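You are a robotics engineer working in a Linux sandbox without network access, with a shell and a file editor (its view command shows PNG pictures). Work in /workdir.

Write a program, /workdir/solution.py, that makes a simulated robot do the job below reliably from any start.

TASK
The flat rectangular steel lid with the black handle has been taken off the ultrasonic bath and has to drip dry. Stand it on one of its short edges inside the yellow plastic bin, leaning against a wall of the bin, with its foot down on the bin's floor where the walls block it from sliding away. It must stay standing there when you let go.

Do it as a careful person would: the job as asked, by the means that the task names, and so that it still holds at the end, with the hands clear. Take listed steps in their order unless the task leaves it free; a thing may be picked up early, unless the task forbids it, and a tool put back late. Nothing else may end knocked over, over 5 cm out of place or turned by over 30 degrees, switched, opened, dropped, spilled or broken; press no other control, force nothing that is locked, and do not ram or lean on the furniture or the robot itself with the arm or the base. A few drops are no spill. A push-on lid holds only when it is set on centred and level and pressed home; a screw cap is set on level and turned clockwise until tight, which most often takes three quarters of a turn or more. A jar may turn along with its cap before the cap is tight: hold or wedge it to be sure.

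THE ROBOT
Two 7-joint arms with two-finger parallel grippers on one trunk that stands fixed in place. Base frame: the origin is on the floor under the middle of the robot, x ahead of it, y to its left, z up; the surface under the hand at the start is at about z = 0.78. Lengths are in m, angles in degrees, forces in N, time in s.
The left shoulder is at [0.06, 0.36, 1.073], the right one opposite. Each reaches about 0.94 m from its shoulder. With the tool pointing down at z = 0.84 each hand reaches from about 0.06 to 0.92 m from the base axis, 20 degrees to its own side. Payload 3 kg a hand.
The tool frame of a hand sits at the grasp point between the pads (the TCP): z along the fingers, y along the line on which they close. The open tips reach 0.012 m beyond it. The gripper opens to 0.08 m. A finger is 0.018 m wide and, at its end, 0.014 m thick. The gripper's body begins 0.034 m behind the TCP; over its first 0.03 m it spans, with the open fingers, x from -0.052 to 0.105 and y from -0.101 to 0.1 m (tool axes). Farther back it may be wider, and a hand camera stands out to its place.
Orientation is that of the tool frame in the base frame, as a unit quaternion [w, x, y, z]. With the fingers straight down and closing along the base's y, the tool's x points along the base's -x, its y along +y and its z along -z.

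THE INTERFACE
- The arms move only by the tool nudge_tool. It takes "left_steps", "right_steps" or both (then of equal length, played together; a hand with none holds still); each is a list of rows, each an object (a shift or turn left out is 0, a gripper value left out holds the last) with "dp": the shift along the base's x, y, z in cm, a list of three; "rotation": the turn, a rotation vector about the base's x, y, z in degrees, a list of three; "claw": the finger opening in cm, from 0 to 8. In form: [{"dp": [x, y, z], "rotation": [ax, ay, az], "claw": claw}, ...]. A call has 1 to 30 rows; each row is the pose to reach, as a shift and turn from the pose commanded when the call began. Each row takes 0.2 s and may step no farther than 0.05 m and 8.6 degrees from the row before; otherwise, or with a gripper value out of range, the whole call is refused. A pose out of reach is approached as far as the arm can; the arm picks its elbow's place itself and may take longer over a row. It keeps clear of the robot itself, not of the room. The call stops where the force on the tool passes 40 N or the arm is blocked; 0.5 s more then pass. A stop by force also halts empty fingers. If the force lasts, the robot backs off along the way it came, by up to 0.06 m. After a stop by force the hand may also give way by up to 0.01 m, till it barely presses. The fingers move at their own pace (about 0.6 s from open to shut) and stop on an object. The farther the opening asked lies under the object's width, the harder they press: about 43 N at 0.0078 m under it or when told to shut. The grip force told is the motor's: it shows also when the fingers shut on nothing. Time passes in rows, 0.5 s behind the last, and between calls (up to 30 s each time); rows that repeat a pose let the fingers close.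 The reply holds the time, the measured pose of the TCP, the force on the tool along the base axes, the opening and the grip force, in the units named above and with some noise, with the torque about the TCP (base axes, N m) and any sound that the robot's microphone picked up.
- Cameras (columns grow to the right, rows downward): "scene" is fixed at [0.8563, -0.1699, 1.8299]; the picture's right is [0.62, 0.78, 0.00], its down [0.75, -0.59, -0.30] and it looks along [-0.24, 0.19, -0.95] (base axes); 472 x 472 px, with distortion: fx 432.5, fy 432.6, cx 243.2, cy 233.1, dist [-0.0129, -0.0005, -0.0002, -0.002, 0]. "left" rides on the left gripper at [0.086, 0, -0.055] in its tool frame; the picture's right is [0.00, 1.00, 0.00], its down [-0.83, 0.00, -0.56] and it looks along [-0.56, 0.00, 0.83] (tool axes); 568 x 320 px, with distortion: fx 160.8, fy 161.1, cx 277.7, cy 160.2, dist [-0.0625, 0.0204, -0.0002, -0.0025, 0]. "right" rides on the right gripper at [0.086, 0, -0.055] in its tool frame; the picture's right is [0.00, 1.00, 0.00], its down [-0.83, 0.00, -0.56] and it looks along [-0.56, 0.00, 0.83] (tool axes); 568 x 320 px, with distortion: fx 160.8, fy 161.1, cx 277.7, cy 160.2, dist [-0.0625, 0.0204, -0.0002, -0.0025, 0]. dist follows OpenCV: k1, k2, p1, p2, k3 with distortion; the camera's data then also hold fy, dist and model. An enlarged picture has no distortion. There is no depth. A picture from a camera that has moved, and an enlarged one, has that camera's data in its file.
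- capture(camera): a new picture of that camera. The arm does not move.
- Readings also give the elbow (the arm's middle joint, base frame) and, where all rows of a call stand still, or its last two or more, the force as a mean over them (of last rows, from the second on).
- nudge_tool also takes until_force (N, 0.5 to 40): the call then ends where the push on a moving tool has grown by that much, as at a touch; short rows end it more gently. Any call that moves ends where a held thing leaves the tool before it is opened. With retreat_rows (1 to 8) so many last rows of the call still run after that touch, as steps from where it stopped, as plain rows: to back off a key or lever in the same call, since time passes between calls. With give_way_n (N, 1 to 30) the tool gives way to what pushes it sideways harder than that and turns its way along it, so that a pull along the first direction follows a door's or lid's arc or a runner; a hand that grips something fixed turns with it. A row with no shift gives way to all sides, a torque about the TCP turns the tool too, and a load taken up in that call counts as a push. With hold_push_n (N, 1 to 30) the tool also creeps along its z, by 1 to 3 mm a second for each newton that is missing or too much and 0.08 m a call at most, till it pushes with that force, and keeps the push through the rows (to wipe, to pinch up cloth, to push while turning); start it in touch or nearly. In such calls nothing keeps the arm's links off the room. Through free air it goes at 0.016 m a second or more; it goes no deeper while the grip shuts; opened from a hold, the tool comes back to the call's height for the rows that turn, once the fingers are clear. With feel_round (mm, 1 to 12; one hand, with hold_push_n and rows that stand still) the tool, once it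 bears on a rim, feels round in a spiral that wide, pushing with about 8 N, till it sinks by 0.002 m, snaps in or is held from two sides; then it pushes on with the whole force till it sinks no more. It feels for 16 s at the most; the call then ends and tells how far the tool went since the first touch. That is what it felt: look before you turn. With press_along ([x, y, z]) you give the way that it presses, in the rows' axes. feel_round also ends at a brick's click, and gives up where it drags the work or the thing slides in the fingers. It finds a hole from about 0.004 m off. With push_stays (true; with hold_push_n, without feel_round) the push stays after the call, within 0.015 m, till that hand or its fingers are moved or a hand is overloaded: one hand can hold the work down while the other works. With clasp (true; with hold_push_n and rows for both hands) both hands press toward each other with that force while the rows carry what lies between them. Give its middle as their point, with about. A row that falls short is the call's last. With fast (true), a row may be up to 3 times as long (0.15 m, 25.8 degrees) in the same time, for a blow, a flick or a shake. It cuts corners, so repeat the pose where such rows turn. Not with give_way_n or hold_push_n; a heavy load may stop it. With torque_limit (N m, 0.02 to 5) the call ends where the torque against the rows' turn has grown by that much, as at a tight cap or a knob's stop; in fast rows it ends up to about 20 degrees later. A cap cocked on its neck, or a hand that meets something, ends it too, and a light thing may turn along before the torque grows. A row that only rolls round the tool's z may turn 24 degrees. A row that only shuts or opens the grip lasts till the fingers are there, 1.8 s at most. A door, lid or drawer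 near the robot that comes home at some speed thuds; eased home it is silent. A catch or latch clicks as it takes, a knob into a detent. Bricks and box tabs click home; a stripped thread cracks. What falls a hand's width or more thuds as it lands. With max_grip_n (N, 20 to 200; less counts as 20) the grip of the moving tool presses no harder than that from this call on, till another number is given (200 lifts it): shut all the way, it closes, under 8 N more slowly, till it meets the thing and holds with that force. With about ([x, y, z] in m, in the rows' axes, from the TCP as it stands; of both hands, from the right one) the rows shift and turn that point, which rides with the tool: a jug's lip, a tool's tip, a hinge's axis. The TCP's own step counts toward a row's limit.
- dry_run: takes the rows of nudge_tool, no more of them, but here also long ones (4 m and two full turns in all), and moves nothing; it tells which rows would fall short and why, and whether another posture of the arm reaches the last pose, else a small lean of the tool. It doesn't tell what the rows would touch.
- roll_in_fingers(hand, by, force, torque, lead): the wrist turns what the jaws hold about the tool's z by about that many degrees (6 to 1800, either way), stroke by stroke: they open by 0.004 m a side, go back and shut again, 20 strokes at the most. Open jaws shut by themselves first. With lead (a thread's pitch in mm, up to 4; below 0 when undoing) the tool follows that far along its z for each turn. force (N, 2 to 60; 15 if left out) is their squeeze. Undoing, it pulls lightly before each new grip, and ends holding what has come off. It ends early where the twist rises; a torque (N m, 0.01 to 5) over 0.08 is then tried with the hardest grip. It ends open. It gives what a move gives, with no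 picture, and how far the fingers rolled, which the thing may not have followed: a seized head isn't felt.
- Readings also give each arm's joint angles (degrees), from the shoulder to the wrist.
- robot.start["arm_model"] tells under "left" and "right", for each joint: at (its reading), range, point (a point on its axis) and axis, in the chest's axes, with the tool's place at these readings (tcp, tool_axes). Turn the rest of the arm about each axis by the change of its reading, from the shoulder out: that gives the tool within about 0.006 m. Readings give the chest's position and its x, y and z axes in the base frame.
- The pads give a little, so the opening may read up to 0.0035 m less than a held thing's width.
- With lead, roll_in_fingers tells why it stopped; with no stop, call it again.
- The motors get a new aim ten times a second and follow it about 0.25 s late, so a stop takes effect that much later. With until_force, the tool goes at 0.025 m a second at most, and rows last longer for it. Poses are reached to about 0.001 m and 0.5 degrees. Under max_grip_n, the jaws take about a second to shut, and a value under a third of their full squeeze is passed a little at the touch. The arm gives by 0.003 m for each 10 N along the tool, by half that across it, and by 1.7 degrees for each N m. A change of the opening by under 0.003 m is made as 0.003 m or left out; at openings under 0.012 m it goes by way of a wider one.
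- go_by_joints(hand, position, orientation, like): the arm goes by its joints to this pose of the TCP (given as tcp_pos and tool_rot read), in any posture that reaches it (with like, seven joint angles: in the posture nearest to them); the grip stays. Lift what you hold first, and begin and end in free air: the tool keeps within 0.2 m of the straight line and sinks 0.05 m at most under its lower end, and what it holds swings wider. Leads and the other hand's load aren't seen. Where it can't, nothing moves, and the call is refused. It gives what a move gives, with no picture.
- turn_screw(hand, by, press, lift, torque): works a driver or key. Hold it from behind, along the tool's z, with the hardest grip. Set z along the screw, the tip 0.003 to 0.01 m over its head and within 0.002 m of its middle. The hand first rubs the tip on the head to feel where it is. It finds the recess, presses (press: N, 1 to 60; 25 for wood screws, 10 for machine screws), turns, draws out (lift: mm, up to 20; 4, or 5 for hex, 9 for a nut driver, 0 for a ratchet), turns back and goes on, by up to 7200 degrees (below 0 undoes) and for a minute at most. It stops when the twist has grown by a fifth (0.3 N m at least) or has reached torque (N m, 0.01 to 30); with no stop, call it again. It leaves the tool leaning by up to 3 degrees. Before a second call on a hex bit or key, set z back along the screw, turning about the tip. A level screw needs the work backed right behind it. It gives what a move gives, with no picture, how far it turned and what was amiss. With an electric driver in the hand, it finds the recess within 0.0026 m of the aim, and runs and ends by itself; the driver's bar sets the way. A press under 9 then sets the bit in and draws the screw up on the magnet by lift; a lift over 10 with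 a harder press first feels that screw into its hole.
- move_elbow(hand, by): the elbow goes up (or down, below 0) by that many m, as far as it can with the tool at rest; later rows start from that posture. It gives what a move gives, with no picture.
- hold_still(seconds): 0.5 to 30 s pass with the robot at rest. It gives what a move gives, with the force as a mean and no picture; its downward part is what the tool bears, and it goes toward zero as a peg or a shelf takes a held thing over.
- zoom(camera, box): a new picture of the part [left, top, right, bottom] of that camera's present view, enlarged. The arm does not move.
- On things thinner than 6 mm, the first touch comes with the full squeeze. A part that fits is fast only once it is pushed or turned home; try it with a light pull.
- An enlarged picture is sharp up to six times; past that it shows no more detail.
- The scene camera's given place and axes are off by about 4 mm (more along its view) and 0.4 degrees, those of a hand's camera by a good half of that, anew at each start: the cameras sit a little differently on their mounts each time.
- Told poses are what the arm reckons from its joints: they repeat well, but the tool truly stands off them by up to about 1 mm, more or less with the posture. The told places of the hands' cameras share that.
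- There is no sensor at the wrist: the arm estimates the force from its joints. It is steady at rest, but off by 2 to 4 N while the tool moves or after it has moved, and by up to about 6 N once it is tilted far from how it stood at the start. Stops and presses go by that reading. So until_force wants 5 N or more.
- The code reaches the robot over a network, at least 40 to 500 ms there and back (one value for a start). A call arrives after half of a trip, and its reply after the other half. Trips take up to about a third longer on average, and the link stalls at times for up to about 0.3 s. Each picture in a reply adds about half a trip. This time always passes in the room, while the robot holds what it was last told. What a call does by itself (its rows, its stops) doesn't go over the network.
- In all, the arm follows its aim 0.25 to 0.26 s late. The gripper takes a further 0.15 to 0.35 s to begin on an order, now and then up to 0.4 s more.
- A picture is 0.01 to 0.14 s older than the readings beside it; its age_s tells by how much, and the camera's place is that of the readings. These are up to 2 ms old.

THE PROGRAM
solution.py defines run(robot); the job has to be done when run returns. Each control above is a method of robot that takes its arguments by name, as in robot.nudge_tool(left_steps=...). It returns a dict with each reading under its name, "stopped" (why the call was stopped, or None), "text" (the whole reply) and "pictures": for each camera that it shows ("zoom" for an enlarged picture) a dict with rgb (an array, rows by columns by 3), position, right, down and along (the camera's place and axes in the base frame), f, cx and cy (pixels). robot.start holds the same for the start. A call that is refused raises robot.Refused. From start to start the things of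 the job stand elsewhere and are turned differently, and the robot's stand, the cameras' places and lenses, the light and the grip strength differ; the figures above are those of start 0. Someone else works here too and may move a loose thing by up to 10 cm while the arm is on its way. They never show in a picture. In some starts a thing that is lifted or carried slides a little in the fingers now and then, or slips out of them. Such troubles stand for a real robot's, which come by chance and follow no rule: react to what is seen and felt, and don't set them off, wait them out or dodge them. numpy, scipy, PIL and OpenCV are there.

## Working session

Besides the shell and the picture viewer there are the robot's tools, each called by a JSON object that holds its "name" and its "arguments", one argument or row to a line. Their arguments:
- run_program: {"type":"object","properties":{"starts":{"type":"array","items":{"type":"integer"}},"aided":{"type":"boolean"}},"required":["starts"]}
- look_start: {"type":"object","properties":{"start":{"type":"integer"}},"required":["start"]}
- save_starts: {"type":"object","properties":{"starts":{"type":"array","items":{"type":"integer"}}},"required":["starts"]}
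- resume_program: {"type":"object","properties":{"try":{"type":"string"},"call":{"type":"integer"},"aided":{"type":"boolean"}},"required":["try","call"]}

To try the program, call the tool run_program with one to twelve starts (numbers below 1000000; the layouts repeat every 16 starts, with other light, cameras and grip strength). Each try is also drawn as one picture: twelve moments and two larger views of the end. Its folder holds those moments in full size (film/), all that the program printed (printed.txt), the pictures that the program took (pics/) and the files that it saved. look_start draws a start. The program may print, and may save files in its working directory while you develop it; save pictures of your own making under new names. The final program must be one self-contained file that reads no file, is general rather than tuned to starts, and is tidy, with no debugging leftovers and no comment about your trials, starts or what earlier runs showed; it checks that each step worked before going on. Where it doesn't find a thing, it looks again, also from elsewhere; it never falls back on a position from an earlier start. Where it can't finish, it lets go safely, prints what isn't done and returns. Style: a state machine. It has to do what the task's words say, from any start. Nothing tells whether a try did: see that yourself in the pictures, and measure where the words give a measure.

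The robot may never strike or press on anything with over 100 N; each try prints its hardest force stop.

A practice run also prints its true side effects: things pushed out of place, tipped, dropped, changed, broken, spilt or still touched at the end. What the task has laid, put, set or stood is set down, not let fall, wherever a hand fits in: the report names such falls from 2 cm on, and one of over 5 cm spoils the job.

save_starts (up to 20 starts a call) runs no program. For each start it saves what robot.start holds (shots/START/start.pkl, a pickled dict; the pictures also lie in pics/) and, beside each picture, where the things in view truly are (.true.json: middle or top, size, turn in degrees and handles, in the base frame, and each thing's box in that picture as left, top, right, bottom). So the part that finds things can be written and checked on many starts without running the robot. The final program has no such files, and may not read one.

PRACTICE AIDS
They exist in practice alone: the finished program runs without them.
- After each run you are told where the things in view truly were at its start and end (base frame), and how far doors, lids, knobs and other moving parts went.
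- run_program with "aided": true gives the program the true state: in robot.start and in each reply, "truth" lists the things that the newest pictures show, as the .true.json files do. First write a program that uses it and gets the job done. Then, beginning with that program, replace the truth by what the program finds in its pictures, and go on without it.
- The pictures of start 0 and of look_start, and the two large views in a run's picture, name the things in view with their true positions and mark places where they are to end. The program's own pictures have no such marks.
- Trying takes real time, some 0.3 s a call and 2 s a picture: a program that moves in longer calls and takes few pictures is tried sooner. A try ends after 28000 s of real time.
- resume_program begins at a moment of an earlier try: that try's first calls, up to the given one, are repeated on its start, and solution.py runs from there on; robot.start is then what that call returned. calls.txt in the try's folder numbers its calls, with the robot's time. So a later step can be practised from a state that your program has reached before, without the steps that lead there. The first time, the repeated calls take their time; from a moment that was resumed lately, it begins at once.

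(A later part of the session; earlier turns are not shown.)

{"name": "run_program", "arguments": {
  "starts": [20480,31745,47106,58371,69636,70901,82166,93431,104696,215961,327226,438491]
}}

```text
start 20480: the program ran to its end; ended at 176 s after 131 calls; force stops 0; side effects: none; picture: runs/021_start20480/film.png
truly, at the start (base frame, m): bath lid middle [0.763, 0.251, 0.796], turned -154.0 degrees; parts bin middle [0.744, -0.153, 0.842], turned 51.0 degrees; lab beaker middle [0.78, 0.47, 0.827], turned -90.0 degrees
truly, at the end (base frame, m): bath lid middle [0.728, -0.17, 0.882], turned -129.0 degrees; parts bin middle [0.744, -0.153, 0.842], turned 51.0 degrees; valve spring middle [0.722, -0.35, 0.805], turned -90.0 degrees; valve spring middle [0.722, -0.392, 0.805], turned -50.0 degrees; valve spring middle [0.722, -0.434, 0.805], turned -10.0 degrees
truly, parts that move: tester probe slides from 0 (shut) to 110 (open) mm: 0 at the start, 0 to 0 on the way, 0 at the end; air valve lever turns from 0 (shut) to 90 (open) degrees: 0 at the start, 0 to 0 on the way, 0 at the end; rinse water lever turns from 0 (shut) to 80 (open) degrees: 0 at the start, 0 to 0 on the way, 0 at the end; measure button slides from 0 (shut) to 4 (open) mm: -0 at the start, -0 to -0 on the way, -0 at the end; air pressure selector turns from -45 (shut) to 45 (open) degrees: 45 at the start, 45 to 45 on the way, 45 at the end; blow-off stop button slides from 0 (shut) to 4 (open) mm: -0 at the start, -0 to -0 on the way, -0 at the end
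Setback in lift: the left hand did not arrive: stopped in row 7 (left hand): the held thing left the tool; the commanded pose is now the measured one
Setback in lift: the left hand did not arrive: stopped in row 9 (left hand): the held thing left the tool; the commanded pose is now the measured one
Setback in lift: the left hand did not arrive: stopped in row 9 (left hand): the held thing left the tool; the commanded pose is now the measured one
Done: the lid stands in the bin.

start 31745: the program ran to its end; ended at 130 s after 100 calls; force stops 0; side effects: none; picture: runs/021_start31745/film.png
truly, at the start (base frame, m): bath lid middle [0.829, 0.206, 0.796], turned 113.0 degrees; parts bin middle [0.854, -0.134, 0.842], turned 45.0 degrees; valve spring middle [0.722, -0.416, 0.805], turned -90.0 degrees; engine valve middle [0.78, -0.416, 0.835], turned -90.0 degrees; valve spring middle [0.722, -0.458, 0.805], turned -50.0 degrees; engine valve middle [0.78, -0.458, 0.835], turned -90.0 degrees; valve spring middle [0.722, -0.5, 0.805], turned -10.0 degrees; engine valve middle [0.78, -0.5, 0.835], turned -90.0 degrees; valve spring middle [0.722, -0.542, 0.805], turned 30.0 degrees
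truly, at the end (base frame, m): bath lid middle [0.835, -0.148, 0.882], turned 45.0 degrees; parts bin middle [0.854, -0.134, 0.842], turned 45.0 degrees; valve spring middle [0.722, -0.416, 0.805], turned -90.0 degrees
truly, parts that move: measure button slides from 0 (shut) to 4 (open) mm: -0 at the start, -0 to -0 on the way, -0 at the end; air valve lever turns from 0 (shut) to 90 (open) degrees: 0 at the start, 0 to 0 on the way, 0 at the end; tester probe slides from 0 (shut) to 110 (open) mm: 0 at the start, 0 to 0 on the way, 0 at the end; air pressure selector turns from -45 (shut) to 45 (open) degrees: 45 at the start, 45 to 45 on the way, 45 at the end; rinse water lever turns from 0 (shut) to 80 (open) degrees: 0 at the start, 0 to 0 on the way, 0 at the end; blow-off hood turns from 0 (shut) to 105 (open) degrees: -0 at the start, -0 to -0 on the way, -0 at the end; blow-off stop button slides from 0 (shut) to 4 (open) mm: -0 at the start, -0 to -0 on the way, -0 at the end; blow-off start button slides from 0 (shut) to 4 (open) mm: -0 at the start, -0 to -0 on the way, -0 at the end
Setback in lift: the left hand did not arrive: stopped in row 5 (left hand): the held thing left the tool; the commanded pose is now the measured one
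Setback in grasp: the lid is no longer where it lay
Done: the lid stands in the bin.

start 47106: the program ran to its end; ended at 80 s after 62 calls; force stops 0; side effects: none; picture: runs/021_start47106/film.png
truly, at the start (base frame, m): bath lid middle [0.895, 0.192, 0.796], turned -6.0 degrees; parts bin middle [0.854, -0.095, 0.842], turned 76.0 degrees; valve spring middle [0.67, -0.33, 0.805], turned -90.0 degrees; valve spring middle [0.67, -0.372, 0.805], turned -50.0 degrees; engine valve middle [0.728, -0.33, 0.835], turned -90.0 degrees; engine valve middle [0.728, -0.372, 0.835], turned -90.0 degrees; valve spring middle [0.67, -0.414, 0.805], turned -10.0 degrees; engine valve middle [0.728, -0.414, 0.835], turned -90.0 degrees; valve spring middle [0.67, -0.456, 0.805], turned 30.0 degrees; engine valve middle [0.728, -0.456, 0.835], turned -90.0 degrees; long steel tray middle [0.698, -0.43, 0.791], turned -90.0 degrees
truly, at the end (base frame, m): bath lid middle [0.845, -0.116, 0.882], turned 76.0 degrees; parts bin middle [0.854, -0.095, 0.842], turned 76.0 degrees; valve spring middle [0.67, -0.33, 0.805], turned -90.0 degrees; valve spring middle [0.67, -0.372, 0.805], turned -50.0 degrees; valve spring middle [0.67, -0.414, 0.805], turned -10.0 degrees; engine valve middle [0.728, -0.33, 0.835], turned -90.0 degrees; engine valve middle [0.728, -0.372, 0.835], turned -90.0 degrees; valve spring middle [0.67, -0.456, 0.805], turned 30.0 degrees; engine valve middle [0.728, -0.414, 0.835], turned -90.0 degrees
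truly, parts that move: measure button slides from 0 (shut) to 4 (open) mm: -0 at the start, -0 to -0 on the way, -0 at the end; air valve lever turns from 0 (shut) to 90 (open) degrees: 0 at the start, 0 to 0 on the way, 0 at the end; tester probe slides from 0 (shut) to 110 (open) mm: 0 at the start, 0 to 0 on the way, 0 at the end; air pressure selector turns from -45 (shut) to 45 (open) degrees: 45 at the start, 45 to 45 on the way, 45 at the end; blow-off hood turns from 0 (shut) to 105 (open) degrees: -0 at the start, -0 to -0 on the way, -0 at the end; blow-off stop button slides from 0 (shut) to 4 (open) mm: -0 at the start, -0 to -0 on the way, -0 at the end; blow-off start button slides from 0 (shut) to 4 (open) mm: -0 at the start, -0 to -0 on the way, -0 at the end
Done: the lid stands in the bin.

start 58371: the program ran to its end; ended at 172 s after 118 calls; force stops 0; side effects: none; picture: runs/021_start58371/film.png
truly, at the start (base frame, m): bath lid middle [0.741, 0.333, 0.796], turned -6.0 degrees; parts bin middle [0.82, -0.016, 0.842], turned 140.0 degrees; valve spring middle [0.722, -0.22, 0.805], turned -90.0 degrees; valve spring middle [0.722, -0.262, 0.805], turned -50.0 degrees
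truly, at the end (base frame, m): bath lid middle [0.799, -0.006, 0.882], turned 140.0 degrees; parts bin middle [0.82, -0.016, 0.842], turned 140.0 degrees; valve spring middle [0.722, -0.262, 0.805], turned -50.0 degrees; valve spring middle [0.722, -0.304, 0.805], turned -10.0 degrees; valve spring middle [0.722, -0.22, 0.805], turned -90.0 degrees; valve spring middle [0.722, -0.346, 0.805], turned 30.0 degrees
truly, parts that move: measure button slides from 0 (shut) to 4 (open) mm: -0 at the start, -0 to -0 on the way, -0 at the end; tester probe slides from 0 (shut) to 110 (open) mm: 0 at the start, 0 to 0 on the way, 0 at the end; air valve lever turns from 0 (shut) to 90 (open) degrees: 0 at the start, 0 to 0 on the way, 0 at the end; rinse water lever turns from 0 (shut) to 80 (open) degrees: 0 at the start, 0 to 0 on the way, 0 at the end; air pressure selector turns from -45 (shut) to 45 (open) degrees: 45 at the start, 45 to 45 on the way, 45 at the end
Done: the lid stands in the bin.

start 69636: the program ran to its end; ended at 103 s after 85 calls; force stops 0; side effects: none; picture: runs/021_start69636/film.png
truly, at the start (base frame, m): bath lid middle [0.742, 0.259, 0.796], turned -96.0 degrees; parts bin middle [0.808, -0.105, 0.842], turned -111.0 degrees; valve spring middle [0.722, -0.282, 0.805], turned -90.0 degrees; valve spring middle [0.722, -0.324, 0.805], turned -50.0 degrees; engine valve middle [0.78, -0.282, 0.835], turned -90.0 degrees; engine valve middle [0.78, -0.324, 0.835], turned -90.0 degrees; valve spring middle [0.722, -0.366, 0.805], turned -10.0 degrees; engine valve middle [0.78, -0.366, 0.835], turned -90.0 degrees; valve spring middle [0.722, -0.408, 0.805], turned 30.0 degrees; engine valve middle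 [0.78, -0.408, 0.835], turned -90.0 degrees; long steel tray middle [0.75, -0.382, 0.791], turned -90.0 degrees
truly, at the end (base frame, m): bath lid middle [0.8, -0.126, 0.882], turned 69.0 degrees; parts bin middle [0.808, -0.105, 0.842], turned -111.0 degrees; valve spring middle [0.722, -0.282, 0.805], turned -90.0 degrees; valve spring middle [0.722, -0.324, 0.805], turned -50.0 degrees; valve spring middle [0.722, -0.366, 0.805], turned -10.0 degrees; valve spring middle [0.722, -0.408, 0.805], turned 30.0 degrees
truly, parts that move: measure button slides from 0 (shut) to 4 (open) mm: -0 at the start, -0 to -0 on the way, -0 at the end; tester probe slides from 0 (shut) to 110 (open) mm: 0 at the start, 0 to 0 on the way, 0 at the end; air valve lever turns from 0 (shut) to 90 (open) degrees: 0 at the start, 0 to 0 on the way, 0 at the end; air pressure selector turns from -45 (shut) to 45 (open) degrees: 45 at the start, 45 to 45 on the way, 45 at the end; blow-off hood turns from 0 (shut) to 105 (open) degrees: -0 at the start, -0 to -0 on the way, -0 at the end; blow-off stop button slides from 0 (shut) to 4 (open) mm: -0 at the start, -0 to -0 on the way, -0 at the end; blow-off start button slides from 0 (shut) to 4 (open) mm: -0 at the start, -0 to -0 on the way, -0 at the end
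Setback in lift: the left hand did not arrive: stopped in row 5 (left hand): the held thing left the tool; the commanded pose is now the measured one
Done: the lid stands in the bin.

start 70901: the program ran to its end; ended at 75 s after 62 calls; force stops 0; side effects: none; picture: runs/021_start70901/film.png
truly, at the start (base frame, m): bath lid middle [0.766, 0.263, 0.796], turned -26.0 degrees; parts bin middle [0.865, -0.022, 0.842], turned 106.0 degrees
truly, at the end (base frame, m): bath lid middle [0.865, -0.046, 0.882], turned -74.0 degrees; parts bin middle [0.865, -0.022, 0.842], turned 106.0 degrees; valve spring middle [0.722, -0.279, 0.805], turned -90.0 degrees; valve spring middle [0.722, -0.321, 0.805], turned -50.0 degrees; valve spring middle [0.722, -0.363, 0.805], turned -10.0 degrees; valve spring middle [0.722, -0.405, 0.805], turned 30.0 degrees
truly, parts that move: tester probe slides from 0 (shut) to 110 (open) mm: 0 at the start, 0 to 0 on the way, 0 at the end; air valve lever turns from 0 (shut) to 90 (open) degrees: 0 at the start, 0 to 0 on the way, 0 at the end; rinse water lever turns from 0 (shut) to 80 (open) degrees: 0 at the start, 0 to 0 on the way, 0 at the end; measure button slides from 0 (shut) to 4 (open) mm: -0 at the start, -0 to -0 on the way, -0 at the end; blow-off hood turns from 0 (shut) to 105 (open) degrees: -0 at the start, -0 to -0 on the way, -0 at the end; air pressure selector turns from -45 (shut) to 45 (open) degrees: 45 at the start, 45 to 45 on the way, 45 at the end; blow-off stop button slides from 0 (shut) to 4 (open) mm: -0 at the start, -0 to -0 on the way, -0 at the end; blow-off start button slides from 0 (shut) to 4 (open) mm: -0 at the start, -0 to -0 on the way, -0 at the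 end
Done: the lid stands in the bin.

start 82166: the program ran to its end; ended at 123 s after 82 calls; force stops 0; side effects: none; picture: runs/021_start82166/film.png
truly, at the start (base frame, m): bath lid middle [0.707, 0.297, 0.796], turned -3.0 degrees; parts bin middle [0.732, 0.05, 0.842], turned 107.0 degrees; valve spring middle [0.672, -0.227, 0.805], turned -90.0 degrees; engine valve middle [0.73, -0.227, 0.835], turned -90.0 degrees; valve spring middle [0.672, -0.269, 0.805], turned -50.0 degrees; engine valve middle [0.73, -0.269, 0.835], turned -90.0 degrees
truly, at the end (base frame, m): bath lid middle [0.738, 0.028, 0.882], turned -73.0 degrees; parts bin middle [0.732, 0.05, 0.842], turned 107.0 degrees; valve spring middle [0.672, -0.269, 0.805], turned -50.0 degrees; valve spring middle [0.672, -0.311, 0.805], turned -10.0 degrees; valve spring middle [0.672, -0.227, 0.805], turned -90.0 degrees; valve spring middle [0.672, -0.353, 0.805], turned 30.0 degrees; engine valve middle [0.73, -0.269, 0.835], turned -90.0 degrees; engine valve middle [0.73, -0.311, 0.835], turned -90.0 degrees; engine valve middle [0.73, -0.227, 0.835], turned -90.0 degrees; engine valve middle [0.73, -0.353, 0.835], turned -90.0 degrees; long steel tray middle [0.7, -0.327, 0.791], turned -90.0 degrees
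truly, parts that move: tester probe slides from 0 (shut) to 110 (open) mm: 0 at the start, 0 to 0 on the way, 0 at the end; air valve lever turns from 0 (shut) to 90 (open) degrees: 0 at the start, 0 to 0 on the way, 0 at the end; rinse water lever turns from 0 (shut) to 80 (open) degrees: 0 at the start, 0 to 0 on the way, 0 at the end; measure button slides from 0 (shut) to 4 (open) mm: -0 at the start, -0 to -0 on the way, -0 at the end; air pressure selector turns from -45 (shut) to 45 (open) degrees: 45 at the start, 45 to 45 on the way, 45 at the end; blow-off hood turns from 0 (shut) to 105 (open) degrees: -0 at the start, -0 to -0 on the way, -0 at the end
Setback in grasp: the lid is no longer where it lay
Done: the lid stands in the bin.

start 93431: the program ran to its end; ended at 75 s after 62 calls; force stops 0; side effects: none; picture: runs/021_start93431/film.png
truly, at the start (base frame, m): bath lid middle [0.874, 0.094, 0.796], turned 10.0 degrees; parts bin middle [0.802, -0.139, 0.842], turned 92.0 degrees; valve spring middle [0.684, -0.38, 0.805], turned -90.0 degrees; valve spring middle [0.684, -0.422, 0.805], turned -50.0 degrees; engine valve middle [0.742, -0.38, 0.835], turned -90.0 degrees; valve spring middle [0.684, -0.464, 0.805], turned -10.0 degrees; engine valve middle [0.742, -0.422, 0.835], turned -90.0 degrees; valve spring middle [0.684, -0.506, 0.805], turned 30.0 degrees; engine valve middle [0.742, -0.464, 0.835], turned -90.0 degrees; long steel tray middle [0.712, -0.48, 0.791], turned -90.0 degrees
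truly, at the end (base frame, m): bath lid middle [0.798, -0.117, 0.882], turned -88.0 degrees; parts bin middle [0.802, -0.139, 0.842], turned 92.0 degrees; valve spring middle [0.684, -0.38, 0.805], turned -90.0 degrees; valve spring middle [0.684, -0.422, 0.805], turned -50.0 degrees; engine valve middle [0.742, -0.38, 0.835], turned -90.0 degrees; valve spring middle [0.684, -0.464, 0.805], turned -10.0 degrees
truly, parts that move: air valve lever turns from 0 (shut) to 90 (open) degrees: 0 at the start, 0 to 0 on the way, 0 at the end; air pressure selector turns from -45 (shut) to 45 (open) degrees: 45 at the start, 45 to 45 on the way, 45 at the end; tester probe slides from 0 (shut) to 110 (open) mm: 0 at the start, 0 to 0 on the way, 0 at the end; blow-off hood turns from 0 (shut) to 105 (open) degrees: -0 at the start, -0 to -0 on the way, -0 at the end; measure button slides from 0 (shut) to 4 (open) mm: -0 at the start, -0 to -0 on the way, -0 at the end
Done: the lid stands in the bin.

start 104696: the program ran to its end; ended at 92 s after 77 calls; force stops 0; side effects: none; picture: runs/021_start104696/film.png
truly, at the start (base frame, m): bath lid middle [0.723, 0.248, 0.796], turned -68.0 degrees; parts bin middle [0.825, -0.113, 0.842], turned -10.0 degrees; valve spring middle [0.722, -0.286, 0.805], turned -90.0 degrees; valve spring middle [0.722, -0.328, 0.805], turned -50.0 degrees; valve spring middle [0.722, -0.37, 0.805], turned -10.0 degrees; engine valve middle [0.78, -0.286, 0.835], turned -90.0 degrees
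truly, at the end (base frame, m): bath lid middle [0.804, -0.108, 0.882], turned -10.0 degrees; parts bin middle [0.826, -0.113, 0.842], turned -10.0 degrees; valve spring middle [0.722, -0.286, 0.805], turned -90.0 degrees; valve spring middle [0.722, -0.328, 0.805], turned -50.0 degrees; valve spring middle [0.722, -0.37, 0.805], turned -10.0 degrees; valve spring middle [0.722, -0.412, 0.805], turned 30.0 degrees
truly, parts that move: measure button slides from 0 (shut) to 4 (open) mm: -0 at the start, -0 to -0 on the way, -0 at the end; tester probe slides from 0 (shut) to 110 (open) mm: 0 at the start, 0 to 0 on the way, 0 at the end; air valve lever turns from 0 (shut) to 90 (open) degrees: 0 at the start, 0 to 0 on the way, 0 at the end; rinse water lever turns from 0 (shut) to 80 (open) degrees: 0 at the start, 0 to 0 on the way, 0 at the end; air pressure selector turns from -45 (shut) to 45 (open) degrees: 45 at the start, 45 to 45 on the way, 45 at the end; blow-off stop button slides from 0 (shut) to 4 (open) mm: -0 at the start, -0 to -0 on the way, -0 at the end
Setback in grasp: the lid is no longer where it lay
Done: the lid stands in the bin.

start 215961: the program ran to its end; ended at 77 s after 62 calls; force stops 0; side effects: none; picture: runs/021_start215961/film.png
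truly, at the start (base frame, m): bath lid middle [0.677, 0.088, 0.796], turned -4.0 degrees; parts bin middle [0.755, -0.162, 0.842], turned 171.0 degrees; valve spring middle [0.672, -0.349, 0.805], turned -90.0 degrees; engine valve middle [0.73, -0.349, 0.835], turned -90.0 degrees; valve spring middle [0.672, -0.391, 0.805], turned -50.0 degrees; engine valve middle [0.73, -0.391, 0.835], turned -90.0 degrees; valve spring middle [0.672, -0.433, 0.805], turned -10.0 degrees; tester probe middle [0.977, 0.33, 1.089], slid to 0.0 (shut 0.0, open 0.11); engine valve middle [0.73, -0.433, 0.835], turned -90.0 degrees; valve spring middle [0.672, -0.475, 0.805], turned 30.0 degrees
truly, at the end (base frame, m): bath lid middle [0.733, -0.158, 0.882], turned -10.0 degrees; parts bin middle [0.756, -0.162, 0.842], turned 170.0 degrees; valve spring middle [0.672, -0.349, 0.805], turned -90.0 degrees; valve spring middle [0.672, -0.391, 0.805], turned -50.0 degrees; valve spring middle [0.672, -0.433, 0.805], turned -10.0 degrees; engine valve middle [0.73, -0.349, 0.835], turned -90.0 degrees; engine valve middle [0.73, -0.391, 0.835], turned -90.0 degrees; valve spring middle [0.672, -0.475, 0.805], turned 30.0 degrees; engine valve middle [0.73, -0.433, 0.835], turned -90.0 degrees
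truly, parts that move: tester probe slides from 0 (shut) to 110 (open) mm: 0 at the start, 0 to 0 on the way, 0 at the end; air pressure selector turns from -45 (shut) to 45 (open) degrees: 45 at the start, 45 to 45 on the way, 45 at the end; air valve lever turns from 0 (shut) to 90 (open) degrees: 0 at the start, 0 to 0 on the way, 0 at the end; measure button slides from 0 (shut) to 4 (open) mm: -0 at the start, -0 to -0 on the way, -0 at the end; blow-off hood turns from 0 (shut) to 105 (open) degrees: -0 at the start, -0 to -0 on the way, -0 at the end; blow-off stop button slides from 0 (shut) to 4 (open) mm: -0 at the start, -0 to -0 on the way, -0 at the end; blow-off start button slides from 0 (shut) to 4 (open) mm: -0 at the start, -0 to -0 on the way, -0 at the end
Done: the lid stands in the bin.

start 327226: the program ran to its end; ended at 91 s after 77 calls; force stops 0; side effects: none; picture: runs/021_start327226/film.png
truly, at the start (base frame, m): bath lid middle [0.881, 0.151, 0.796], turned -53.0 degrees; parts bin middle [0.775, -0.167, 0.842], turned 175.0 degrees; valve spring middle [0.772, -0.391, 0.805], turned -90.0 degrees; valve spring middle [0.772, -0.433, 0.805], turned -50.0 degrees; engine valve middle [0.83, -0.391, 0.835], turned -90.0 degrees
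truly, at the end (base frame, m): bath lid middle [0.756, -0.164, 0.882], turned -5.0 degrees; parts bin middle [0.778, -0.167, 0.842], turned 175.0 degrees
truly, parts that move: air valve lever turns from 0 (shut) to 90 (open) degrees: 0 at the start, 0 to 0 on the way, 0 at the end; air pressure selector turns from -45 (shut) to 45 (open) degrees: 45 at the start, 45 to 45 on the way, 45 at the end; tester probe slides from 0 (shut) to 110 (open) mm: 0 at the start, 0 to 0 on the way, 0 at the end; measure button slides from 0 (shut) to 4 (open) mm: -0 at the start, -0 to -0 on the way, -0 at the end
Setback in grasp: the lid is no longer where it lay
Done: the lid stands in the bin.

start 438491: the program ran to its end; ended at 104 s after 85 calls; force stops 0; side effects: none; picture: runs/021_start438491/film.png
truly, at the start (base frame, m): bath lid middle [0.803, 0.274, 0.796], turned -60.0 degrees; parts bin middle [0.924, -0.033, 0.842], turned -132.0 degrees
truly, at the end (base frame, m): bath lid middle [0.904, -0.046, 0.882], turned 48.0 degrees; parts bin middle [0.924, -0.033, 0.842], turned -132.0 degrees
truly, parts that move: measure button slides from 0 (shut) to 4 (open) mm: -0 at the start, -0 to -0 on the way, -0 at the end; tester probe slides from 0 (shut) to 110 (open) mm: 0 at the start, 0 to 0 on the way, 0 at the end; air valve lever turns from 0 (shut) to 90 (open) degrees: 0 at the start, 0 to 0 on the way, 0 at the end; air pressure selector turns from -45 (shut) to 45 (open) degrees: 45 at the start, 45 to 45 on the way, 45 at the end; blow-off hood turns from 0 (shut) to 105 (open) degrees: -0 at the start, -0 to -0 on the way, -0 at the end; blow-off stop button slides from 0 (shut) to 4 (open) mm: -0 at the start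, -0 to -0 on the way, -0 at the end
Setback in lift: the left hand did not arrive: stopped in row 5 (left hand): the held thing left the tool; the commanded pose is now the measured one
Done: the lid stands in the bin.
```

View /workdir/runs/021_start58371/film.png

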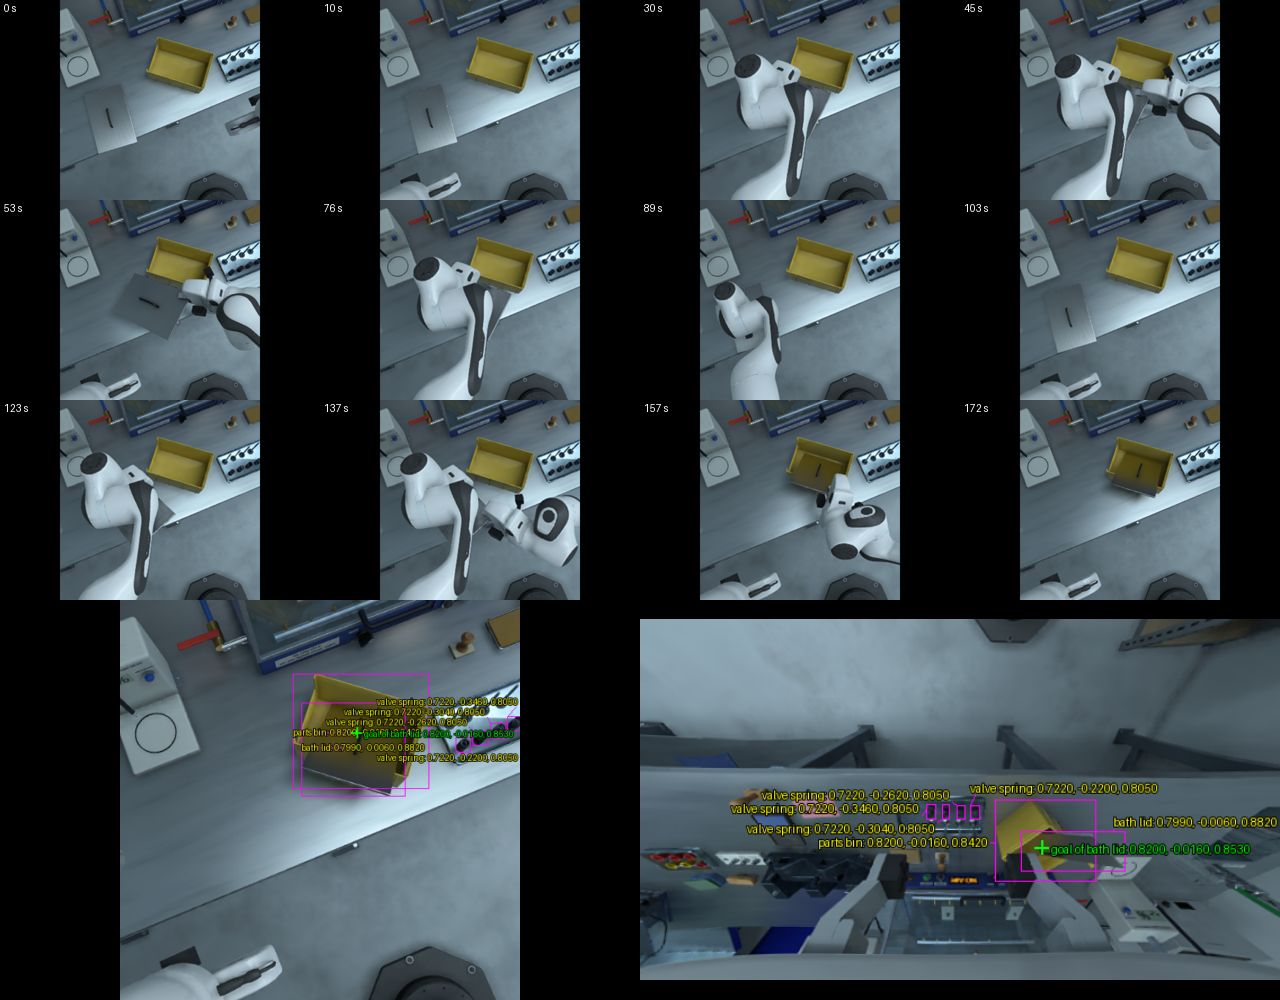

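```bash
cd /workdir; ls runs/021_start58371; cat runs/021_start58371/printed.txt; cut -c1-70 runs/021_start58371/calls.txt | grep -v 'zoom\|capture' | head -70
```

```text
calls.txt
film
film.png
pics
printed.txt
solution.py
Done: the lid stands in the bin.
1 1.7 s go_by_joints
2 3.2 s go_by_joints
9 10.0 s nudge_tool
10 12.8 s go_by_joints
14 14.9 s nudge_tool
15 18.5 s nudge_tool
19 21.1 s nudge_tool
20 24.0 s nudge_tool
21 30.5 s nudge_tool
22 32.0 s nudge_tool
26 38.8 s go_by_joints
30 41.1 s nudge_tool
31 44.5 s nudge_tool
32 46.2 s nudge_tool
33 47.7 s nudge_tool
34 49.5 s nudge_tool
35 53.2 s go_by_joints
39 55.2 s nudge_tool
43 60.2 s go_by_joints
47 62.5 s nudge_tool
48 66.0 s nudge_tool
49 67.5 s nudge_tool
50 68.9 s nudge_tool
51 70.8 s nudge_tool
52 76.4 s go_by_joints
53 82.9 s nudge_tool
54 89.4 s nudge_tool
55 90.9 s nudge_tool
56 92.7 s nudge_tool
57 94.8 s nudge_tool
58 97.5 s go_by_joints
65 103.0 s nudge_tool
66 105.8 s go_by_joints
70 107.8 s nudge_tool
71 111.3 s nudge_tool
75 113.6 s nudge_tool
76 116.5 s nudge_tool
77 123.1 s nudge_tool
78 124.6 s nudge_tool
82 129.8 s go_by_joints
86 131.9 s nudge_tool
87 135.4 s nudge_tool
88 137.1 s nudge_tool
89 138.5 s nudge_tool
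90 140.4 s nudge_tool
91 144.5 s go_by_joints
95 148.9 s nudge_tool
99 151.1 s nudge_tool
103 157.5 s nudge_tool
107 160.3 s nudge_tool
111 163.1 s nudge_tool
112 164.9 s nudge_tool
113 166.4 s nudge_tool
114 168.8 s go_by_joints
115 171.5 s hold_still
```

```bash
cd /workdir; ls runs | head -30 | tr '\n' ' '; echo; sed -n 1,53p dev/aided2.py | cut -c1-190; for d in runs/00[1-4]_*; do echo == $d; tail -n 4 $d/printed.txt | cut -c1-200; done 2>/dev/null | head -50
```

```text
002_start4 003_start4 004_start9 005_start9 006_start11 007_start11 008_start11 009_start11 010_start16 010_start17 010_start18 010_start19 010_start20 010_start21 010_start22 010_start23 011_start24 011_start25 011_start26 011_start27 011_start28 011_start29 011_start30 011_start31 012_start24 012_start26 013_start25 013_start28 013_start29 013_start32 

class NoClutter:
    def distance(s,p): return np.full(p.shape[:-1],1.0)
import pickle
def run(robot):
    np.set_printoptions(precision=3,suppress=True)
    S=dict(r=robot.start,T={}); log=[]
    def upd(r):
        t=r.get('truth')
        if t:
            for o in (t['things'] if isinstance(t,dict) else t): S['T'][o['name']]=o
    S['r']=robot.hold_still(seconds=0.5)
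    def tool(h):
        q=S['r'][h+'_tool_rot']; P=shift(*S['r'][h+'_tcp_pos']); P[:3,:3]=Rotation.from_quat([*q[1:],q[0]]).as_matrix(); return P
    def show(tag,h):
        r=S['r']; print(tag,r['clock'],r['stopped'] or '',*[r[h+'_'+k] for k in ('force','width','grasp_force')],np.round(r[h+'_joint angles']).astype(int).tolist())
        for l in r['text'].split('\n'):
            if not l.startswith(('left','right','clock','chest','stop')): print('   >',l)
    def move(tag,goals,step=0.035,ang=6,claw=None,**kw):
        n=max(int(max(apart(tool(h),g)[0]/step,apart(tool(h),g)[1]/ang))+2 for h,g in goals.items()); n=min(n,30)
        w=np.minimum(np.minimum(np.arange(1,n+1),np.arange(n,0,-1)),3.); f=np.cumsum(w)/w.sum()
        a={}
        for h,g in goals.items():
            P=tool(h); d=(g-P)[:3,3]*100; rv=np.degrees(turn_between(P,g))
            a[h+'_steps']=[dict(dp=list(d*k),rotation=list(rv*k),**({} if claw is None else dict(claw=claw))) for k in f]
        S['r']=robot.nudge_tool(**a,**kw)
        for h,g in goals.items():
            show(tag,h); d,an=apart(tool(h),g)
            if d>0.003 or an>1.5: print('   SHORT',d,an)
    def grip(h,c):
        S['r']=robot.nudge_tool(**{h+'_steps':[{'claw':c}]*2}); show('grip',h)
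    def look(tag,cams,belief=None):
        for c in cams:
            r=robot.capture(camera=c); upd(r); pics=[r['pictures'][c]]
            log.append(dict(tag=tag,cam=c,pic=r['pictures'][c],T=dict(S['T']),belief=belief,tools={h:tool(h) for h in HANDS},joints={h:S['r'][h+'_joint angles'] for h in HANDS}))
        print('  look',tag,*[[S['T'][n][k] for k in ('centre','yaw','tilt','foot_top_z')] for n in ('bath lid','parts bin')], '' if belief is None else apply(belief,np.array([[0,0,.0125]]))[
    def things():
        L=S['T']['bath lid']; B=S['T']['parts bin']
        return shift(*L['centre'][:2],0.783)@turn(Z,L['yaw']), shift(*B['centre'][:2],0.78)@turn(Z,B['yaw'])
    
    def J(): return {h:np.radians(S['r'][h+'_joint angles']) for h in HANDS}
    try:
        t='right'; pinch=shift(0.112)@turn(Y,-90)@turn(Z,90)
        if (tool(t)@inverse(pinch))[2,2]<0: pinch=pinch@turn(Z,180)
        fr=shift(0.924,-0.033,0.78)@turn(Z,-132)
        sl=SL
        ac=0.0705-0.1205/np.tan(np.radians(sl))
        L=lid_on_foot(fr,ac-0.001,0.005,sl)
        move('a',{t:lid_on_foot(fr,ac-0.02,0.03,sl-4)@pinch},step=0.015,ang=3)
        move('rest',{t:L@pinch},step=0.003,ang=1); look('rest%d'%sl,['scene'],L)
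        grip(t,1.2);look('open',['scene']);grip(t,2.0);look('open',['scene']);grip(t,8); look('open',['scene']); robot.hold_still(seconds=10); look('10s',['scene'])
    finally:
        pickle.dump(log,open('log.pkl','wb'))
== runs/002_start4
  File "solution.py", line 23, in zoomat
    print({k:(v if k!='rgb' else v.shape) for k,v in r['pictures']['zoom'].items()}, r['clock'])
                                                                                     ~^^^^^^^^^
KeyError: 'clock'
== runs/003_start4
right joints allow a turn about the tool's z of: [90.0, -240.0]
chest position: [-0.0001, -0.0001, 1.0731]
chest axes: [[1.0, 0.0, 0.0001], [0.0, 1.0, 0.0], [-0.0001, 0.0, 1.0]] dict_keys([])
{'position': array([ 0.5225, -0.104 ,  1.0531]), 'right': array([ 2.e-04,  1.e+00, -6.e-04]), 'down': array([8.271e-01, 2.000e-04, 5.621e-01]), 'along': array([ 5.621e-01, -7.000e-04, -8.271e-01]), 'f
== runs/004_start9
still 66.7 None ('tcp_pos', [0.5658, 0.0952, 1.0012]) ('force', [-2.0, 0.6, -2.8]) ('ft_torque', [0.12, -0.68, -0.14]) ('width', 0.0217) ('grasp_force', 0.0) ('joint angles', [48.6, 3.6, -13.8, 133.4,
   > stops so far: 1, the hardest at 40 N
    bath lid {'centre': [0.682, 0.089, 0.796], 'yaw': -4.0, 'tilt': 0, 'foot_top_z': [0.78, 0.811]}
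    parts bin {'centre': [0.755, -0.162, 0.842], 'yaw': 170.0, 'tilt': 0, 'foot_top_z': [0.78, 0.905]}
```

```bash
cd /workdir; for d in runs/00[6-9]_*; do echo == $d $(grep -o '^SL *=.*' $d/solution.py); grep '  look' $d/printed.txt | tail -n 5 | cut -c1-150; done
```

```text
== runs/006_start11
  look held [[0.739, 0.145, 1.003], -80.0, 30, [0.923, 1.083]] [[0.924, -0.033, 0.842], -132.0, 0, [0.78, 0.905]] [0.739 0.145 1.003]
  look over [[0.887, -0.075, 1.02], -132.0, 38, [0.926, 1.114]] [[0.924, -0.033, 0.842], -132.0, 0, [0.78, 0.905]] [ 0.887 -0.075  1.019]
  look low [[0.903, -0.057, 0.904], -132.0, 46, [0.798, 1.01]] [[0.924, -0.033, 0.842], -132.0, 0, [0.78, 0.905]] [ 0.903 -0.057  0.904]
  look rest [[0.906, -0.051, 0.885], -131.0, 43, [0.784, 0.986]] [[0.924, -0.033, 0.842], -132.0, 0, [0.78, 0.905]] [ 0.907 -0.052  0.885]
  look end [[0.907, -0.049, 0.882], -132.0, 41, [0.784, 0.981]] [[0.924, -0.033, 0.842], -132.0, 0, [0.78, 0.905]] [ 0.908 -0.051  0.886]
== runs/007_start11
  look regrip [[0.909, -0.049, 0.882], -132.0, 41, [0.784, 0.981]] [[0.925, -0.032, 0.842], -132.0, 0, [0.78, 0.905]] 
  look rest47 [[0.907, -0.052, 0.883], -131.0, 40, [0.787, 0.979]] [[0.923, -0.034, 0.844], -132.0, 2, [0.78, 0.909]] [ 0.9   -0.059  0.891]
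  look open [[0.889, -0.073, 0.892], -131.0, 25, [0.821, 0.962]] [[0.91, -0.049, 0.86], -131.0, 16, [0.779, 0.94]] 
  look 10s [[0.889, -0.073, 0.892], -131.0, 25, [0.822, 0.962]] [[0.91, -0.049, 0.86], -131.0, 16, [0.779, 0.941]] 
  look regrip [[0.905, -0.055, 0.882], -132.0, 41, [0.784, 0.981]] [[0.92, -0.038, 0.842], -132.0, 0, [0.78, 0.905]] 
== runs/008_start11 SL=62
  look rest62 [[0.888, -0.073, 0.907], -133.0, 62, [0.784, 1.031]] [[0.924, -0.033, 0.842], -132.0, 0, [0.78, 0.905]] [ 0.888 -0.073  0.908]
  look open [[0.888, -0.073, 0.906], -132.0, 61, [0.784, 1.028]] [[0.924, -0.033, 0.842], -132.0, 0, [0.78, 0.905]] 
  look open [[0.888, -0.073, 0.905], -131.0, 60, [0.784, 1.026]] [[0.924, -0.033, 0.842], -132.0, 0, [0.78, 0.905]] 
  look open [[0.909, -0.049, 0.882], -131.0, 41, [0.784, 0.981]] [[0.924, -0.033, 0.842], -131.0, 0, [0.78, 0.905]] 
  look 10s [[0.909, -0.049, 0.882], -131.0, 41, [0.784, 0.981]] [[0.924, -0.033, 0.842], -131.0, 0, [0.78, 0.905]] 
== runs/009_start11 SL=62 SL=52
  look rest52 [[0.894, -0.065, 0.897], -132.0, 52, [0.784, 1.011]] [[0.924, -0.033, 0.842], -132.0, 0, [0.78, 0.905]] [ 0.895 -0.066  0.898]
  look open [[0.895, -0.065, 0.896], -132.0, 51, [0.784, 1.007]] [[0.924, -0.033, 0.842], -132.0, 0, [0.78, 0.905]] 
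  look open [[0.896, -0.063, 0.893], -131.0, 49, [0.784, 1.002]] [[0.924, -0.033, 0.842], -132.0, 0, [0.78, 0.905]] 
  look open [[0.908, -0.049, 0.882], -132.0, 41, [0.784, 0.981]] [[0.924, -0.033, 0.842], -132.0, 0, [0.78, 0.905]] 
  look 10s [[0.908, -0.049, 0.882], -132.0, 41, [0.784, 0.981]] [[0.924, -0.033, 0.842], -132.0, 0, [0.78, 0.905]] 
```

```bash
cd /workdir; cp solution.py dev/solution_v2_41deg.py; rm -rf src_v2; cp -r src src_v2; cat > dev/statics.py <<'EOF'
import numpy as np
from scipy.optimize import linprog
W,L,H=0.168,0.262,0.121; XF,XR,YF,YR=0.067,0.071,0.109,0.114; hc=0.0045
def need(contacts,com):
    def ok(mu):
        cols=[]
        for p,n in contacts:
            n=n/np.linalg.norm(n); t=np.cross(n,[.3,.5,.81]); t/=np.linalg.norm(t); u=np.cross(n,t)
            for k in np.arange(16)*np.pi/8:
                f=n+mu*(np.cos(k)*t+np.sin(k)*u); cols.append([*f,*np.cross(p-com,f)])
        A=np.array(cols).T
        return linprog(np.ones(A.shape[1]),A_eq=A,b_eq=[0,0,1,0,0,0],A_ub=np.ones((1,A.shape[1])),b_ub=[3.]).status==0
    lo,hi=0,1
    for _ in range(9):
        m=(lo+hi)/2
        if ok(m): hi=m
        else: lo=m
    return hi
X,Y,Z=np.eye(3)
def pose(A,th,a):
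    th,a=np.radians([th,a]); n=np.array([np.cos(th),np.sin(th),0]); e=np.array([np.sin(th),-np.cos(th),0])
    u=np.cos(a)*n+np.sin(a)*Z; w=-np.sin(a)*n+np.cos(a)*Z; B=A+W*e
    return B,u,w,(A+B)/2+L/2*u+hc*w
for a in (42,46,52,62,68,72,75,78,80,83):
    A=np.array([XR-H/np.tan(np.radians(a)),W/2,0]); B,u,w,c=pose(A,0,a); s=H/u[2]
    print('straight',a,round(need([(A,Z),(B,Z),(A+s*u,w),(B+s*u,w)],c),2),end=' | ')
print()
for th in (5,10,15,20,25,30,35,40,43,46,49):
    t=np.radians(th); d=(XF+XR-W*np.sin(t))/np.cos(t); a=np.degrees(np.arctan2(H,d))
    A=np.array([-XF,0,0]); B,u,w,c=pose(A,th,a); s=H/u[2]; nr=np.cross(Y,u); nr*=-np.sign(nr[0]); ne=np.cross(X,u); ne*=-np.sign(ne[1])
    base=[(A,Z),(B,Z),(A,X),(B+s*u,nr)]
    print(f'yaw {th} slope {a:.0f}: A only {need(base,c):.2f}; B at end wall {need(base+[(B,Y)],c):.2f}; A in corner/top on end rim {need(base+[(A+s*u,ne)],c):.2f}; no wall {need([base[0],base[1],base[3]],c):.2f}')
EOF
python dev/statics.py; grep -c . runs/006_start11/calls.txt; cut -c1-60 runs/008_start11/calls.txt | tail -22 | tr '\n' ';'; cat dev/exp_base.py | head -5 | cut -c1-100
```

```text
straight 42 0.41 | straight 46 0.46 | straight 52 0.5 | straight 62 0.45 | straight 68 0.37 | straight 72 0.3 | straight 75 0.24 | straight 78 0.19 | straight 80 0.15 | straight 83 0.1 | 
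yaw 5 slope 44: A only 1.00; B at end wall 0.49; A in corner/top on end rim 0.63; no wall 1.00
yaw 10 slope 48: A only 1.00; B at end wall 0.47; A in corner/top on end rim 0.56; no wall 1.00
yaw 15 slope 51: A only 1.00; B at end wall 0.44; A in corner/top on end rim 0.49; no wall 1.00
yaw 20 slope 55: A only 1.00; B at end wall 0.40; A in corner/top on end rim 0.43; no wall 1.00
yaw 25 slope 59: A only 1.00; B at end wall 0.35; A in corner/top on end rim 0.37; no wall 1.00
yaw 30 slope 63: A only 0.89; B at end wall 0.30; A in corner/top on end rim 0.32; no wall 0.89
yaw 35 slope 67: A only 0.76; B at end wall 0.26; A in corner/top on end rim 0.26; no wall 0.76
yaw 40 slope 72: A only 0.61; B at end wall 0.21; A in corner/top on end rim 0.21; no wall 0.61
yaw 43 slope 75: A only 0.51; B at end wall 0.18; A in corner/top on end rim 0.17; no wall 0.51
yaw 46 slope 78: A only 0.38; B at end wall 0.15; A in corner/top on end rim 0.13; no wall 0.38
yaw 49 slope 82: A only 0.25; B at end wall 0.11; A in corner/top on end rim 0.09; no wall 0.25
42
22 27.2 s nudge_tool;23 28.9 s nudge_tool;24 32.8 s nudge_tool;25 33.0 s capture;26 33.4 s capture;27 33.7 s capture;28 36.9 s nudge_tool;29 37.1 s capture;30 37.5 s capture;31 37.8 s capture;32 39.1 s hold_still;33 41.5 s nudge_tool;34 43.6 s nudge_tool;35 43.8 s capture;36 45.4 s nudge_tool;37 45.6 s capture;38 47.3 s nudge_tool;39 47.5 s capture;40 49.5 s nudge_tool;41 49.8 s capture;42 60.6 s hold_still;43 60.8 s capture;import numpy as np, pickle
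from scipy.spatial.transform import Rotation as Rot
def q2R(q): return Rot.from_quat([q[1],q[2],q[3],q[0]]).as_matrix()
def R2q(R):
    q=Rot.from_matrix(R).as_quat(); return [float(q[3]),float(q[0]),float(q[1]),float(q[2])]
```

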